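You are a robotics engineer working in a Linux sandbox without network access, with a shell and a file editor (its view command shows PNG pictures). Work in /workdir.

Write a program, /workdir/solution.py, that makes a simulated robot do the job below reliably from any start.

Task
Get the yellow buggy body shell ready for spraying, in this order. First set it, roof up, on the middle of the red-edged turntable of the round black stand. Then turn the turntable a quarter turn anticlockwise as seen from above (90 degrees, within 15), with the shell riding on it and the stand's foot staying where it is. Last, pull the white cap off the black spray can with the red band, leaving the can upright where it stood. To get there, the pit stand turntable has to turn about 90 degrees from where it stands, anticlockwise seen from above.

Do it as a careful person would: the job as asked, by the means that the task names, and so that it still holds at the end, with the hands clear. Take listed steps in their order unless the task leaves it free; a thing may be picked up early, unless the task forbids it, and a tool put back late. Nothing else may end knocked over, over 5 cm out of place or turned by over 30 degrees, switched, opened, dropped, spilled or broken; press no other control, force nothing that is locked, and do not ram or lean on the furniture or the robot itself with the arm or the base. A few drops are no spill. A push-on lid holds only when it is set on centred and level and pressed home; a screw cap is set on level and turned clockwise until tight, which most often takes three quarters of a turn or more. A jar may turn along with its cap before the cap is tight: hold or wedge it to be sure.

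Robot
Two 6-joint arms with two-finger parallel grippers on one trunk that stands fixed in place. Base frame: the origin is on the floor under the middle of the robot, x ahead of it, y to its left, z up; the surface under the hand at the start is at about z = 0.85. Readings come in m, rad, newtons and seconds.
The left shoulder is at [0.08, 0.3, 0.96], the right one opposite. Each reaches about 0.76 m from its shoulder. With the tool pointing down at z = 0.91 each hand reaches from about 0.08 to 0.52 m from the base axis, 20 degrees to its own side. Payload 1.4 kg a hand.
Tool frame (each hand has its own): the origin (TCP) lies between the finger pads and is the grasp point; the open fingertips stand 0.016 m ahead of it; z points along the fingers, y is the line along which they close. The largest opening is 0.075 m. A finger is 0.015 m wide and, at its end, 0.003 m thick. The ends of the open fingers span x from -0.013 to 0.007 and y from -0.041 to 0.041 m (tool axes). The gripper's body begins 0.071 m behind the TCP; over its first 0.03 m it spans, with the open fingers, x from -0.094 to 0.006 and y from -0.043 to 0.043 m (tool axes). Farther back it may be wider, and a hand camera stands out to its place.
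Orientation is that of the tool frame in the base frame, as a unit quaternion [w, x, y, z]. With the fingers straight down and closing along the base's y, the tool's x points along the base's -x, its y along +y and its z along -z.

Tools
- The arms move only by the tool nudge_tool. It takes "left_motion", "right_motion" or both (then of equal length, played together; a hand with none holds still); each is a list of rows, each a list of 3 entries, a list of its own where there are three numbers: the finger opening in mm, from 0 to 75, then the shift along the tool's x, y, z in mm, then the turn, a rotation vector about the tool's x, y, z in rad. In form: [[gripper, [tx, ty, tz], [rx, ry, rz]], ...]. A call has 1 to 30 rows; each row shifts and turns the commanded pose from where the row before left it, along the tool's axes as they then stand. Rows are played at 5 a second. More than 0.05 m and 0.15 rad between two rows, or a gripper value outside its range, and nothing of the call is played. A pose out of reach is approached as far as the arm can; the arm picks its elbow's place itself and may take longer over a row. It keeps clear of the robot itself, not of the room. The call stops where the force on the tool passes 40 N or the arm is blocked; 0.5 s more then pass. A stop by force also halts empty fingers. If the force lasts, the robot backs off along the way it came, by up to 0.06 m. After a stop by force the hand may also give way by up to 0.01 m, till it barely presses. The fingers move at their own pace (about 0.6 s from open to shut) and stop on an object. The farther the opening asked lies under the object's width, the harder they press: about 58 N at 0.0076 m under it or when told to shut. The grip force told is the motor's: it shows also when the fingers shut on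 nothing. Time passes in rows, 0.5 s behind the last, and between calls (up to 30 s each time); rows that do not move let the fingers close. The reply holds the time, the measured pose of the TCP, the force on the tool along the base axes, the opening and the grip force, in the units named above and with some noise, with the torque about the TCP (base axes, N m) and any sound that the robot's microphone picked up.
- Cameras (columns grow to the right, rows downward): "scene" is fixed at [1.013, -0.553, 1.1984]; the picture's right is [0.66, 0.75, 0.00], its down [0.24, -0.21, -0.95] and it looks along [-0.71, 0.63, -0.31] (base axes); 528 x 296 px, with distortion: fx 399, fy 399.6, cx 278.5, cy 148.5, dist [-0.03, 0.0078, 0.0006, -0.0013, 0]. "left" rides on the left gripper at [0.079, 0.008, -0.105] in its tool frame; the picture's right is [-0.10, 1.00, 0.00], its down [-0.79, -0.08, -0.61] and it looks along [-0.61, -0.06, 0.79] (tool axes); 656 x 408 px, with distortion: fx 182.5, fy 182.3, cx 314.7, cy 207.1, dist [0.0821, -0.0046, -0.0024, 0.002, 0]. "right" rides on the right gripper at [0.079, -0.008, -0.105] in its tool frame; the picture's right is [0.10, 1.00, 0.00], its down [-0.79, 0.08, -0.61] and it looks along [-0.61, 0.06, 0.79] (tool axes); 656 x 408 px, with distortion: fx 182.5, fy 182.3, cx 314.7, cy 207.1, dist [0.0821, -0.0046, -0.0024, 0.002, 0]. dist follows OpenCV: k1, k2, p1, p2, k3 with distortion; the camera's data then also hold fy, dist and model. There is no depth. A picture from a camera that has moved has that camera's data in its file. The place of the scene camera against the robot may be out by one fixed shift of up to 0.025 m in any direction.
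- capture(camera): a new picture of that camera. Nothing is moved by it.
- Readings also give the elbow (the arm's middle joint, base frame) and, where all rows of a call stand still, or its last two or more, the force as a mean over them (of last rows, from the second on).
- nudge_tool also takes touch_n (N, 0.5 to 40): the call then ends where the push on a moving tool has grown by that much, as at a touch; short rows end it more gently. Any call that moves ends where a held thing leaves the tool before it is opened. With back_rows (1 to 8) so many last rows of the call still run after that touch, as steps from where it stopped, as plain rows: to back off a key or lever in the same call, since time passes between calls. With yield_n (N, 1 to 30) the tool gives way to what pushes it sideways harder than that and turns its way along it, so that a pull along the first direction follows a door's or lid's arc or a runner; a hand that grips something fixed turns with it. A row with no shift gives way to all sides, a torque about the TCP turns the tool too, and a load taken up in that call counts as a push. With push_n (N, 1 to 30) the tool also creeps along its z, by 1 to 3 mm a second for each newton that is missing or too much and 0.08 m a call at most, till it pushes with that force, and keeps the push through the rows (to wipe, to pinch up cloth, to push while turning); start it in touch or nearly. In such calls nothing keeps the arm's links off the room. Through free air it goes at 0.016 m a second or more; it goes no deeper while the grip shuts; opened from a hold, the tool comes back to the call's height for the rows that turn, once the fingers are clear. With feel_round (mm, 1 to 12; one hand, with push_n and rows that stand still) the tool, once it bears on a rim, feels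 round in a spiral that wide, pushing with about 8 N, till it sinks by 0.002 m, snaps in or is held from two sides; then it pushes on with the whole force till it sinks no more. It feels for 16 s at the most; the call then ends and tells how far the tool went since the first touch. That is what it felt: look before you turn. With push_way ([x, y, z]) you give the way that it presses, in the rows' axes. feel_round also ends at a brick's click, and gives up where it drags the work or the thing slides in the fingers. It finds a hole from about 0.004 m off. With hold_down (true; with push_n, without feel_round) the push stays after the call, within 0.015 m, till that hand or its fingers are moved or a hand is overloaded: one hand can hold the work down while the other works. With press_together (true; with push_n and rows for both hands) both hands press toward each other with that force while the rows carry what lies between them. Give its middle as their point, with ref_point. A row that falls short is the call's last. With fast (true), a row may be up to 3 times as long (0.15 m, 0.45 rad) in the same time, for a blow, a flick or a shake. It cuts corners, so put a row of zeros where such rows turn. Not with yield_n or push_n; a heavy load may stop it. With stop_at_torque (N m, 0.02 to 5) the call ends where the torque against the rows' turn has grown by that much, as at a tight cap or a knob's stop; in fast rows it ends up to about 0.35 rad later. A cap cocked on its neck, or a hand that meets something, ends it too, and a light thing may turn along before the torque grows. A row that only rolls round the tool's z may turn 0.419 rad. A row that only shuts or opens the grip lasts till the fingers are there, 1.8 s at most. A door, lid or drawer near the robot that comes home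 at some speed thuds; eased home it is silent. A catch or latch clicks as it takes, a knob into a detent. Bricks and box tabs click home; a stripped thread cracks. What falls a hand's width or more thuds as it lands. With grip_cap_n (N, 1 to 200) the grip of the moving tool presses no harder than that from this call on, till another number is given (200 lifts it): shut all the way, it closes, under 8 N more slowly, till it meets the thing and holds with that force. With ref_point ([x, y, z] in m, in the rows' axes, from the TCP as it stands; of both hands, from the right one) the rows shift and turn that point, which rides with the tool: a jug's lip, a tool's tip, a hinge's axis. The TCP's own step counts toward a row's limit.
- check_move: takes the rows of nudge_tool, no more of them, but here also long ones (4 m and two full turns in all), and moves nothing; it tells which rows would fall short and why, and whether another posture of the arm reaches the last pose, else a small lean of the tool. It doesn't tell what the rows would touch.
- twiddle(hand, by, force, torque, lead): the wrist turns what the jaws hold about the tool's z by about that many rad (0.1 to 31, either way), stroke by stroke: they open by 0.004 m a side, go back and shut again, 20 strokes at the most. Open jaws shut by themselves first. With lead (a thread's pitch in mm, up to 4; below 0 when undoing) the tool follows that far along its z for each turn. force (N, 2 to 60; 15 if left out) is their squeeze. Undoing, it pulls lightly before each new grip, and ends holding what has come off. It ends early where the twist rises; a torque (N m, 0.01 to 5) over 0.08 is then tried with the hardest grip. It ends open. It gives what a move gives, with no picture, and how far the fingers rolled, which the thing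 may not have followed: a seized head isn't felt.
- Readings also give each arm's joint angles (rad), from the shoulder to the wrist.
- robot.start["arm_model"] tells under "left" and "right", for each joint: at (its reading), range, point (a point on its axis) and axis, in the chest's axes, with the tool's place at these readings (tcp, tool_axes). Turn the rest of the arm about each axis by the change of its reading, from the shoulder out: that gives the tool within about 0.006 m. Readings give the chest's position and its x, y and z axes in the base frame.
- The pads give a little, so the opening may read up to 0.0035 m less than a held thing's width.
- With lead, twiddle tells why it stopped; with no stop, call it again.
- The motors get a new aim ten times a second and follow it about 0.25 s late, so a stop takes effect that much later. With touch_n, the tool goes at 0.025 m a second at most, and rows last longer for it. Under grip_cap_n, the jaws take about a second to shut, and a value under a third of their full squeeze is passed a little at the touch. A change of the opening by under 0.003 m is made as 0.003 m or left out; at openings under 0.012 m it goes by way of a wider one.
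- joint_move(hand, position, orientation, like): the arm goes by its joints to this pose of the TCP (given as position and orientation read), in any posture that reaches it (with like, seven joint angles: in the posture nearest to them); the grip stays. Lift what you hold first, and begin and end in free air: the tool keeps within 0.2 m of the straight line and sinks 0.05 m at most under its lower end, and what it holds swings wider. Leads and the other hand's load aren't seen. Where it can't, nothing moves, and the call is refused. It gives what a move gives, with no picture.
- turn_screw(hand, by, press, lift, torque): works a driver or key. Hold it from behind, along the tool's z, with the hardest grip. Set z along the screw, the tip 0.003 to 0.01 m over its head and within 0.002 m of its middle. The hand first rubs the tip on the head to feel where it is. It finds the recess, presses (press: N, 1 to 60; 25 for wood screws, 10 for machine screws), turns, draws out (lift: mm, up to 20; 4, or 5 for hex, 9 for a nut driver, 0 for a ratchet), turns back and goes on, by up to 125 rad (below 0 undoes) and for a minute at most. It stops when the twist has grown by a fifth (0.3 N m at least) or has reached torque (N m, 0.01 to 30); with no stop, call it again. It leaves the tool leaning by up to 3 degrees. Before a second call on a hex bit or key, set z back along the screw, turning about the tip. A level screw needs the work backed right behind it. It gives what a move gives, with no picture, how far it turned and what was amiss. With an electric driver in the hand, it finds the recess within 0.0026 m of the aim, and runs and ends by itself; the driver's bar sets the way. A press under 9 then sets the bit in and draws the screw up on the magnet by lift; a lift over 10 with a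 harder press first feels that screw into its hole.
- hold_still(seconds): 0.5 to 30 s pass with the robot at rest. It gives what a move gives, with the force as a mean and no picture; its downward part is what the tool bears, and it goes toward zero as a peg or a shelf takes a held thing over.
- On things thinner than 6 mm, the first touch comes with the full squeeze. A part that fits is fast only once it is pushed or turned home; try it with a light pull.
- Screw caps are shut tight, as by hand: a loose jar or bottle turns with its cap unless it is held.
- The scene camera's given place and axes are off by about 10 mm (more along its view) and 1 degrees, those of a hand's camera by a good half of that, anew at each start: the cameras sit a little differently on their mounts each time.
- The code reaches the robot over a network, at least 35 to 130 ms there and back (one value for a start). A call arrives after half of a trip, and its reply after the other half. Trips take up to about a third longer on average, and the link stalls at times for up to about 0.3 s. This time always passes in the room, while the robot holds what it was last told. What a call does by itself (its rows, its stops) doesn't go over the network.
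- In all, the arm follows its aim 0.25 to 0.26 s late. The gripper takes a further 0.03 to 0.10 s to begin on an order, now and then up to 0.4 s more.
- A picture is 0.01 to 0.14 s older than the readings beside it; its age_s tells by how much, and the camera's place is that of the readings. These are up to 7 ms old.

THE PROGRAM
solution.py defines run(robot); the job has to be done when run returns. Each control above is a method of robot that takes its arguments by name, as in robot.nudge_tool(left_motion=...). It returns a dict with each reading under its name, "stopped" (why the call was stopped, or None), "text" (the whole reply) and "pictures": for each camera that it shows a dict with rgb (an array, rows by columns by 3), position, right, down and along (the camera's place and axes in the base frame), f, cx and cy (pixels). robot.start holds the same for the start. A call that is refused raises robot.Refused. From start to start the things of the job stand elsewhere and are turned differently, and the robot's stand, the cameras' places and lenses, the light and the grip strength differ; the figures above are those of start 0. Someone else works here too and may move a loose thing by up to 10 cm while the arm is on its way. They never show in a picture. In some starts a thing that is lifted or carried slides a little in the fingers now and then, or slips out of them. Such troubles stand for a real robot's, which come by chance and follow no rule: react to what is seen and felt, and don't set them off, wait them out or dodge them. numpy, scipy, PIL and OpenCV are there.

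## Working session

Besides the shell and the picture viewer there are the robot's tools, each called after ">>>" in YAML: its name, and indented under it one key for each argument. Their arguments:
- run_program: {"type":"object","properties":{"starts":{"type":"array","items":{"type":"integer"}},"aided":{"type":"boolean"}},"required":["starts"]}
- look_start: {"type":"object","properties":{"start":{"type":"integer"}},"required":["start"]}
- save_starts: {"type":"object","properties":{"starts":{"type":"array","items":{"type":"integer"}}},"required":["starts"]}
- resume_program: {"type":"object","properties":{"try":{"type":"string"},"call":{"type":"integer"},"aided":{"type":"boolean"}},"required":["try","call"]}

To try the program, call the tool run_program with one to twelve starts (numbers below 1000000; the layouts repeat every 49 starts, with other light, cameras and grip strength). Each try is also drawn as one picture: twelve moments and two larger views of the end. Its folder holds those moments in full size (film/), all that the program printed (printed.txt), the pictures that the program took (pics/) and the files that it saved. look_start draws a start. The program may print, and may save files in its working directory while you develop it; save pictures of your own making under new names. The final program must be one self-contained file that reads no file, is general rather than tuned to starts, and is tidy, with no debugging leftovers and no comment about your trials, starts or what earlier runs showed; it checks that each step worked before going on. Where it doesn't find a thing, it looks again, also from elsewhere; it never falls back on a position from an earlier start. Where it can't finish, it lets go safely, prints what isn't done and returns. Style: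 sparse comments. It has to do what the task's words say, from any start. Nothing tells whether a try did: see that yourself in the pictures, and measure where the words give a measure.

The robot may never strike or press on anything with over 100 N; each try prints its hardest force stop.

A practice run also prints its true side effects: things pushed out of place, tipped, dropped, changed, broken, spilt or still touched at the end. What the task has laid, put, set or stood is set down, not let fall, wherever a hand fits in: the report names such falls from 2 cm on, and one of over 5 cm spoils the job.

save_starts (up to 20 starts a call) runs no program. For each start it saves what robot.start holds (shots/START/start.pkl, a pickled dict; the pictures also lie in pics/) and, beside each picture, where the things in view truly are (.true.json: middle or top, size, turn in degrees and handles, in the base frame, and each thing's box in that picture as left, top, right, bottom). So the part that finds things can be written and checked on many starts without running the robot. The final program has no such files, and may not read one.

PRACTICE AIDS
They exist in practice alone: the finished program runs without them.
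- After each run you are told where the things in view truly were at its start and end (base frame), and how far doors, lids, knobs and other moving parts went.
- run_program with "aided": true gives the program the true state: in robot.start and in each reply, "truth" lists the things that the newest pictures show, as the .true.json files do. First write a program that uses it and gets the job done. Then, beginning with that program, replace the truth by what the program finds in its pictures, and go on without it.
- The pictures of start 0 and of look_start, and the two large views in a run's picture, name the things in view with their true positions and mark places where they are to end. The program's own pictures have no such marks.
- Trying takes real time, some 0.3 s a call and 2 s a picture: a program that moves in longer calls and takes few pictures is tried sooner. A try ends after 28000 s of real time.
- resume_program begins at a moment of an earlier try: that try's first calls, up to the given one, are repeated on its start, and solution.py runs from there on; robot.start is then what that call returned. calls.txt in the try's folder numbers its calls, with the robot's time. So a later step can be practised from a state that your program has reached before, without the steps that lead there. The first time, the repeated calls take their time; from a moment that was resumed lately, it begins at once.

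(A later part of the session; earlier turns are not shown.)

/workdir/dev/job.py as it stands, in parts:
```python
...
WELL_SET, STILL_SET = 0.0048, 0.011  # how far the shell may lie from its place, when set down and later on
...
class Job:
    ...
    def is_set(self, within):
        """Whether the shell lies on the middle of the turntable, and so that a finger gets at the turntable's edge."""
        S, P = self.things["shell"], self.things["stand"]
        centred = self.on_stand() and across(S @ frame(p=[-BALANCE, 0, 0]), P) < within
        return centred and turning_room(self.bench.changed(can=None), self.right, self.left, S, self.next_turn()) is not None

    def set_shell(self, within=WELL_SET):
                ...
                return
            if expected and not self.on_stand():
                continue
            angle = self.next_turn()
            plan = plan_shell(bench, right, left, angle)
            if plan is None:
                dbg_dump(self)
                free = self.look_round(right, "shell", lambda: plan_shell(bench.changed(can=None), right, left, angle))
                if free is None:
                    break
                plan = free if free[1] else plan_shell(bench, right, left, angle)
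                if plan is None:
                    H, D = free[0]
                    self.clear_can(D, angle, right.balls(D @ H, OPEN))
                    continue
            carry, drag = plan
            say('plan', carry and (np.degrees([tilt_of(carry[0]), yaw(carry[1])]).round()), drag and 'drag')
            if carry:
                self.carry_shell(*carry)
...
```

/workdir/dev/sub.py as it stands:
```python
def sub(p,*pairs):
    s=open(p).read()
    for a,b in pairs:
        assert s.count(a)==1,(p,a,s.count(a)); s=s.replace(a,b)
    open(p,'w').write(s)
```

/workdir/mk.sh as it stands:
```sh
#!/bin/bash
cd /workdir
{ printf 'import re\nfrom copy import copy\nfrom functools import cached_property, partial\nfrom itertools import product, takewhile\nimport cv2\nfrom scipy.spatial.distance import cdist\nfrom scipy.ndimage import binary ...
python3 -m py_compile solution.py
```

```bash
cd /workdir && sed -n 1,6p dev/job.py && sed -n 183,193p dev/job.py && grep -n "def turning_room" -A22 dev/plan.py && grep -n "def plan_shell" -A62 dev/plan.py; cat dev/sub.py
```

```text
CABIN_WIDTH = 0.044
WELL_SET, STILL_SET = 0.0048, 0.011  # how far the shell may lie from its place, when set down and later on
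SHELL_GRIP, DRAG_GRIP, CAN_GRIP, CAP_GRIP, CAN_WEIGHT = 14, 9, 40, 25, 3.0
LOOKOUTS = [(0.3, 0.25), (0.23, -0.1, 0.5), (0.42, 0.0), (0.42, 0.55), (0.3, -0.3), (0.47, 0.85)]


    def look_round(self, arm, name, plan):
        """Gives the first plan that comes up while the hand looks at the mat round a thing from one side after another."""
        found, outward = plan(), arm.outward(self.things[name][:3, 3])
        for side in (0, -0.7, 0.7):
            if found is None:
                for V in vantages(self.bench, arm, [name], outward + side, 0.3)[:1]:
                    self.travel(arm, raised(V, 0.04) if arm.room(raised(V, 0.04)) > 0.05 else V)
                    self.look(arm)
                    found = plan()
        return found

285:def turning_room(bench, right, left, D, angle):
286-    """Balls that fill the room needed to turn the turntable, with the shell at D, by this angle."""
287-    P = bench.things["stand"]
288-    for arm in (right, left):
289-        cost, path = plan_push(bench, arm, P, D, angle)
290-        if cost < POOR_PUSH:
291-            return np.vstack([sweep(D, P, angle)] + [arm.balls(T, 0) for T in path])
292-    return None
293-
294-
295-BODY_HOLD, CAP_HOLD, STANDOFF = 0.112, 0.181, 0.08
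296-
297-
298-def approach(G):
299-    return [backed(G, STANDOFF), backed(G, STANDOFF / 2), G]
300-
301-
302-def can_holds(bench, arm, C, *others):
303-    """Nearly level holds on the can's body that also serve at its other places, each with its margin."""
304-    found = []
305-    for a in np.radians(range(-80, 31, 8)):
306-        for tilt in (1.55, 1.47, 1.39):
307-            H = backed(aim(UP * BODY_HOLD, tilt, arm.outward(C[:3, 3]) + a), 0.003)
273:def plan_shell(bench, right, left, angle):
274-    """A plan to carry the shell to the turntable and None, or None and one to slide it first; None if there is neither."""
275-    S, P = bench.things["shell"], bench.things["stand"]
276-    for pusher in (right, left):
277-        places = resting_places(bench, pusher, P, angle)
278-        carry = plan_carry(bench, right, S, places)
279-        drag = plan_drag(bench, right, S, places) if places and not carry and S[2, 3] == TABLE else None
280-        if carry or drag:
281-            return carry, drag
282-    return None
283-
284-
285-def turning_room(bench, right, left, D, angle):
286-    """Balls that fill the room needed to turn the turntable, with the shell at D, by this angle."""
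287-    P = bench.things["stand"]
288-    for arm in (right, left):
289-        cost, path = plan_push(bench, arm, P, D, angle)
290-        if cost < POOR_PUSH:
291-            return np.vstack([sweep(D, P, angle)] + [arm.balls(T, 0) for T in path])
292-    return None
293-
294-
295-BODY_HOLD, CAP_HOLD, STANDOFF = 0.112, 0.181, 0.08
296-
297-
298-def approach(G):
299-    return [backed(G, STANDOFF), backed(G, STANDOFF / 2), G]
300-
301-
302-def can_holds(bench, arm, C, *others):
303-    """Nearly level holds on the can's body that also serve at its other places, each with its margin."""
304-    found = []
305-    for a in np.radians(range(-80, 31, 8)):
306-        for tilt in (1.55, 1.47, 1.39):
307-            H = backed(aim(UP * BODY_HOLD, tilt, arm.outward(C[:3, 3]) + a), 0.003)
308-            spare = min(margin(bench, arm, approach(T @ H) + [raised(T @ H, 0.02)], can=None) for T in (C, *others))
309-            if spare > 0.008:
310-                found.append((min(spare, 0.05 * (tilt - 1.2)), H))
311-                break
312-    return found
313-
314-
315-def plan_uncap(bench, left, right, C, home, steepest=1.5):
316-    """Holds on the can at C, on its body for the left hand and on its cap for the right; or None."""
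317-    if right.room(aim(C[:3, 3] + UP * CAP_HOLD, steepest, right.outward(C[:3, 3]))) < 0.1:
318-        return None
319-    bodies = [(m, G, left.balls(C @ G, OPEN)) for m, G in can_holds(bench, left, C, home)]
320-    best = (np.inf, None)
321-    for tilt, a in product(np.arange(0.9, steepest + 0.01, 0.1), np.radians(range(-30, 61, 10))):
322-        H = aim(UP * CAP_HOLD, tilt, right.outward(C[:3, 3]) + a)
323-        path = approach(C @ H) + [raised(C @ H, 0.04)]
324-        spare = margin(bench, right, path, can=None)
325-        if spare > 0.006:
326-            balls = np.vstack([right.balls(T, OPEN) for T in path[1:3]])
327-            for m, G, holder in bodies:
328-                gap = ball_gap(balls, holder)
329-                cost = 4 * max(tilt - 1, 0) ** 2 + sum(np.exp(1 - g / 0.008) for g in (gap, spare, m)) + 0.7 * bench.whim()
330-                best = min(best, (cost if gap > 0.004 else np.inf, (G, H)), key=lambda t: t[0])
331-    return best[1]
332-
333-
334-def can_shifts(bench, C):
335-    """Places near the can, nearest first, that it can be moved to over bare mat."""
def sub(p,*pairs):
    s=open(p).read()
    for a,b in pairs:
        assert s.count(a)==1,(p,a,s.count(a)); s=s.replace(a,b)
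    open(p,'w').write(s)
```

```bash
cd /workdir && grep -n "def plan_push" -A42 dev/plan.py; grep -n "def resting_places" -A22 dev/plan.py
```

```text
111:def plan_push(bench, arm, P, S, angle, least=-0.003):
112-    """Cost and poses of the best push that turns the turntable P, with the shell S on it, by this angle."""
113-    if not angle:
114-        return 0, []
115-    way, riding = np.sign(angle), inv(P) @ S
116-    stages = [P @ frame(rotz(a)) for a in np.linspace(0, angle, int(abs(angle) / 0.27) + 2)]
117-    headings = arm.outward(P[:3, 3]) + np.radians(np.arange(-75, 76, 15))
118-    swerve = abs(headings[:, None] - headings)
119-    swerve = np.where(swerve < 0.3, 0.3 * swerve, np.inf)
120-    best = (np.inf, None)
121-    for corner, tilt in product(product([-PLATE[0], PLATE[0]], [-PLATE[1], PLATE[1]]), (0.75, 0.9, 1.05)):
122-        # A push on a short side points nearly at the axis and may drag the foot, so it serves for small turns only.
123-        handicap = 0 if corner[0] * corner[1] * way < 0 else 8 if abs(angle) < 0.4 else np.inf
124-        if from_shell(apply(inv(riding), [[*corner, PAD_Z]]))[0] < least + 0.005 or handicap >= best[0]:
125-            continue
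126-
127-        def price(T, Q, heights=(0,)):
128-            if T is None or arm.room(T) < 0.02 or arm.room(raised(T, heights[-1])) < 0:
129-                return np.inf
130-            balls = arm.balls(T, 0)
131-            balls = np.vstack([balls + [0, 0, h, 0] for h in heights])
132-            gap = bench.gap(balls, stand=None, foot=Q, shell=None)
133-            graze = (from_shell(apply(inv(Q @ riding), balls[:, :3])) - balls[:, 3]).min() - 0.007 * (len(heights) > 1)
134-            return np.exp(2 - min(gap, graze) / 0.004) + 0.1 / (1 + 10 * arm.room(T)) if gap > 0.002 and graze > least else np.inf
135-
136-        entry = [pushing(P, corner, way, tilt, h, 0.01) for h in headings]
137-        total = np.array([price(T, P, PASSING) for T in entry])
138-        total += handicap + 40 * max(tilt - 0.85, 0) ** 2
139-        paths = [[T] for T in entry]
140-        for k, Q in enumerate(stages):
141-            turning = total + (swerve if k else np.where(swerve == 0, 0, np.inf))
142-            total, before = turning.min(1), turning.argmin(1)
143-            poses = [pushing(Q, corner, way, tilt, h) if t < best[0] else None for h, t in zip(headings, total)]
144-            total = total + [price(T, Q) for T in poses]
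145-            paths = [paths[i] + [T] for i, T in zip(before, poses)]
146-        leave = [pushing(Q, corner, way, tilt, h, 0.01) if t < best[0] else None for h, t in zip(headings, total)]
147-        total = total + [price(T, Q, PASSING) for T in leave]
148-        if total.min() < best[0]:
149-            best = (total.min(), paths[total.argmin()] + [leave[total.argmin()]])
150-    return best
151-
152-
153-GRIP_PLACE, DRAG_PLACE, BALANCE, CARRY_HEIGHT, SKIM_HEIGHT = -0.012, -0.018, 0.009, 0.022, 0.017
181:def resting_places(bench, arm, P, angle):
182-    """Poses for the shell on the turntable P from which it can be turned by this angle, each with a cost.
183-
184-    The hollow shell stands on its rim and is heavy at the tail, so it has to lie across the pad and a little forward.
185-    """
186-    places = []
187-    for a in np.radians(np.add.outer([0, 180], np.arange(40, 141, 10)).ravel()):
188-        S = P @ lying([0, 0, a], PAD_Z) @ frame(p=[BALANCE, 0, 0])
189-        gap = bench.things_gap(sweep(S, P, angle), shell=None, stand=None)
190-        if gap > 0.008:
191-            slant = 10 * max(abs(np.cos(a)) - 0.3, 0) ** 2
192-            push = plan_push(bench, arm, P, S, angle, 0.002)[0]
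193-            if push < POOR_PUSH - 5:
194-                places.append((slant + np.exp(3 - gap / 0.004) + push, S))
195-    return places
196-
197-
198-def plan_carry(bench, arm, S, places):
199-    """The hold on the shell and its pose on the turntable, or None if no one hold serves for both places."""
200-    best = (np.inf, None)
201-    for H, (cost, D) in product(shell_holds(bench, arm, S), places):
202-        cost += 3 * (tilt_of(H) - 0.7) ** 2 + 0.2 * abs(wrap(yaw(D) - yaw(S))) + 0.5 * bench.whim()
203-        if cost < best[0]:
```

```bash
cd /workdir && cp dev/job.py dev/job_c17.py && python3 - <<'E'
import sys; sys.path.insert(0,'dev')
from sub import sub
sub('dev/job.py',
("WELL_SET, STILL_SET = 0.0048, 0.011  # how far the shell may lie from its place, when set down and later on",
 "WELL_SET, STILL_SET, JUST_SET = 0.0048, 0.011, 0.018  # how far the shell may lie from its place: when set down, later on, and out of reach"),
("""                if free is None:
                    break
                plan = free if""",
"""                if free is None and bench.doubt and self.is_set(JUST_SET):
                    print("The shell lies a little off the middle of the turntable, where the hand cannot take it again")
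                    return
                if free is None:
                    break
                plan = free if"""))
E
./mk.sh job && echo ok
```

```text
ok
```

>>> resume_program:
  try: "083_start3056"
  call: 44
  aided: true

```text
start 3056: the program crashed; ended at 96 s after 0 calls; force stops 0; side effects: none; picture: runs/084_start3056/film.png
truly, at the start (base frame, m): buggy body shell middle [0.63, -0.175, 0.872], turned 50.0 degrees; pit stand top top [0.62, 0.1, 0.902], turned -90.0 degrees; pit stand turntable middle [0.62, 0.1, 0.897], turned to -0.0 degrees (shut 0.0, open 360.0); red spray paint can middle [0.501, 0.294, 0.939], turned 144.0 degrees; lid middle [0.501, 0.294, 1.023], turned 144.0 degrees; pit stand middle [0.62, 0.1, 0.871], turned -90.0 degrees; front suspension arm middle [0.788, -0.313, 0.875], turned to -0.1 degrees (shut -2.0, open 11.0); front suspension arm middle [0.786, -0.236, 0.875], turned to -0.1 degrees (shut -2.0, open 11.0); steering knuckle middle [0.79, -0.34, 0.877], turned to -0.0 degrees (shut -25.0, open 25.0); ribbed front wheel middle [0.79, -0.35, 0.877], turned 0.0 degrees; ribbed front wheel middle [0.788, -0.202, 0.877], turned -3.0 degrees; tie rod middle [0.805, -0.318, 0.877], slid to -0.0 (shut -0.007, open 0.007); steering bellcrank middle [0.815, -0.284, 0.872], turned to -0.0 degrees (shut -25.0, open 25.0); steering bellcrank middle [0.814, -0.264, 0.872], turned to -0.0 degrees (shut -25.0, open 25.0); servo horn middle [0.839, -0.285, 0.873], turned to -0.0 degrees (shut -30.0, open 30.0); pliers middle [0.738, 0.158, 0.858], turned -84.0 degrees
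truly, at the end (base frame, m): buggy body shell middle [0.623, 0.104, 0.924], turned 140.0 degrees; pit stand top top [0.62, 0.1, 0.902], turned -90.0 degrees; pit stand turntable middle [0.62, 0.1, 0.897], turned to -0.1 degrees (shut 0.0, open 360.0); red spray paint can middle [0.501, 0.294, 0.939], turned 144.0 degrees; pit stand middle [0.62, 0.1, 0.871], turned -90.0 degrees; lid middle [0.501, 0.294, 1.023], turned 144.0 degrees; pliers middle [0.738, 0.158, 0.858], turned -84.0 degrees; servo tester switch middle [0.822, -0.011, 0.868], slid to 0.0 (shut 0.0, open 0.008); servo tester knob middle [0.839, -0.015, 0.872], turned to -0.0 degrees (shut -70.0, open 70.0); servo tester middle [0.84, -0.015, 0.86], turned -90.0 degrees; kitchen scale tare button middle [0.754, 0.335, 0.869], slid to -0.0 (shut 0.0, open 0.002); ribbed front wheel middle [0.788, -0.202, 0.877], turned -3.0 degrees; front suspension arm middle [0.786, -0.236, 0.875], turned to -0.1 degrees (shut -2.0, open 11.0); steering bellcrank middle [0.814, -0.264, 0.872], turned to -0.0 degrees (shut -25.0, open 25.0); servo lead middle [0.863, -0.234, 0.872]
truly, parts that move: pit stand turntable turns from 0 (shut) to 360 (open) degrees: -0 at the start, -0.2 to -0 on the way, -0.1 at the end; front suspension arm turns from -2 (shut) to 11 (open) degrees: -0.1 at the start, -0.1 to -0.1 on the way, -0.1 at the end; front suspension arm turns from -2 (shut) to 11 (open) degrees: -0.1 at the start, -0.1 to -0.1 on the way, -0.1 at the end; steering knuckle turns from -25 (shut) to 25 (open) degrees: -0 at the start, -0 to -0 on the way, -0 at the end; tie rod slides from -7 (shut) to 7 (open) mm: -0 at the start, -0 to -0 on the way, -0 at the end; steering bellcrank turns from -25 (shut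) to 25 (open) degrees: -0 at the start, -0 to -0 on the way, -0 at the end; steering bellcrank turns from -25 (shut) to 25 (open) degrees: -0 at the start, -0 to -0 on the way, -0 at the end; servo horn turns from -30 (shut) to 30 (open) degrees: -0 at the start, -0 to -0 on the way, -0 at the end
Traceback (most recent call last):
  File "solution.py", line 2360, in run
    job = Job(robot)
  File "solution.py", line 1630, in __init__
    self.left, self.right = Arm(robot, "left", latest), Arm(robot, "right", latest)
                            ~~~^^^^^^^^^^^^^^^^^^^^^^^
  File "solution.py", line 944, in __init__
    self.lens = View(start["pictures"][side])
                     ~~~~~~~~~~~~~~~~~^^^^^^
KeyError: 'left'
```

```bash
cd /workdir && sed -i 's/^WELL_SET, STILL_SET, JUST_SET = 0.0048, 0.011,/WELL_SET, STILL_SET, JUST_SET = 0.0048, -0.004,/' solution.py && grep -n "^WELL_SET" solution.py
```

```text
1621:WELL_SET, STILL_SET, JUST_SET = 0.0048, -0.004, 0.018  # how far the shell may lie from its place: when set down, later on, and out of reach
```

>>> run_program:
  starts: [3056]
  aided: true

```text
start 3056: the program ran to its end; ended at 456 s after 247 calls; force stops 0; side effects: none; picture: runs/085_start3056/film.png
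truly, at the start (base frame, m): buggy body shell middle [0.63, -0.175, 0.872], turned 50.0 degrees; pit stand top top [0.62, 0.1, 0.902], turned -90.0 degrees; pit stand turntable middle [0.62, 0.1, 0.897], turned to -0.0 degrees (shut 0.0, open 360.0); red spray paint can middle [0.501, 0.294, 0.939], turned 144.0 degrees; lid middle [0.501, 0.294, 1.023], turned 144.0 degrees; pit stand middle [0.62, 0.1, 0.871], turned -90.0 degrees; front suspension arm middle [0.788, -0.313, 0.875], turned to -0.1 degrees (shut -2.0, open 11.0); front suspension arm middle [0.786, -0.236, 0.875], turned to -0.1 degrees (shut -2.0, open 11.0); steering knuckle middle [0.79, -0.34, 0.877], turned to -0.0 degrees (shut -25.0, open 25.0); ribbed front wheel middle [0.79, -0.35, 0.877], turned 0.0 degrees; ribbed front wheel middle [0.788, -0.202, 0.877], turned -3.0 degrees; tie rod middle [0.805, -0.318, 0.877], slid to -0.0 (shut -0.007, open 0.007); steering bellcrank middle [0.815, -0.284, 0.872], turned to -0.0 degrees (shut -25.0, open 25.0); steering bellcrank middle [0.814, -0.264, 0.872], turned to -0.0 degrees (shut -25.0, open 25.0); servo horn middle [0.839, -0.285, 0.873], turned to -0.0 degrees (shut -30.0, open 30.0); pliers middle [0.738, 0.158, 0.858], turned -84.0 degrees
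truly, at the end (base frame, m): buggy body shell middle [0.614, 0.106, 0.924], turned -134.0 degrees; pit stand top top [0.62, 0.1, 0.902], turned -4.0 degrees; pit stand turntable middle [0.62, 0.1, 0.897], turned to 86.3 degrees (shut 0.0, open 360.0); red spray paint can middle [0.499, 0.291, 0.939], turned 143.0 degrees; lid middle [0.548, -0.03, 0.876], turned 85.0 degrees
truly, parts that move: pit stand turntable turns from 0 (shut) to 360 (open) degrees: -0 at the start, -0.1 to 86.3 on the way, 86.3 at the end; front suspension arm turns from -2 (shut) to 11 (open) degrees: -0.1 at the start, -0.1 to -0.1 on the way, -0.1 at the end; front suspension arm turns from -2 (shut) to 11 (open) degrees: -0.1 at the start, -0.1 to -0.1 on the way, -0.1 at the end; steering knuckle turns from -25 (shut) to 25 (open) degrees: -0 at the start, -0 to -0 on the way, -0 at the end; tie rod slides from -7 (shut) to 7 (open) mm: -0 at the start, -0 to -0 on the way, -0 at the end; steering bellcrank turns from -25 (shut) to 25 (open) degrees: -0 at the start, -0 to -0 on the way, -0 at the end; steering bellcrank turns from -25 (shut) to 25 (open) degrees: -0 at the start, -0 to -0 on the way, -0 at the end; servo horn turns from -30 (shut) to 30 (open) degrees: -0 at the start, -0 to -0 on the way, -0 at the end
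Trying again: the shell could not be set on the middle of the turntable
The shell lies a little off the middle of the turntable, where the hand cannot take it again
Trying again: the shell could not be set on the middle of the turntable
The shell lies a little off the middle of the turntable, where the hand cannot take it again
```

```bash
cd /workdir && python3 mkfinal.py && cp solution.py final_v4.py && diff final_v3.py final_v4.py; awk 'length>150' solution.py | wc -l; grep -c "say(\|dbg_\|truth\|open(" solution.py
```

```text
unused {'span'} in features
unused globals []
unused methods []
unused attrs []
lines 2271 longest 147 debug words []
1569c1569
< WELL_SET, STILL_SET = 0.0048, 0.011  # how far the shell may lie from its place, when set down and later on
---
> WELL_SET, STILL_SET, JUST_SET = 0.0048, 0.011, 0.018  # how far the shell may lie from its place: when set down, later on, and out of reach
1824a1825,1827
>                 if free is None and bench.doubt and self.is_set(JUST_SET):
>                     print("The shell lies a little off the middle of the turntable, where the hand cannot take it again")
>                     return
0
0
```

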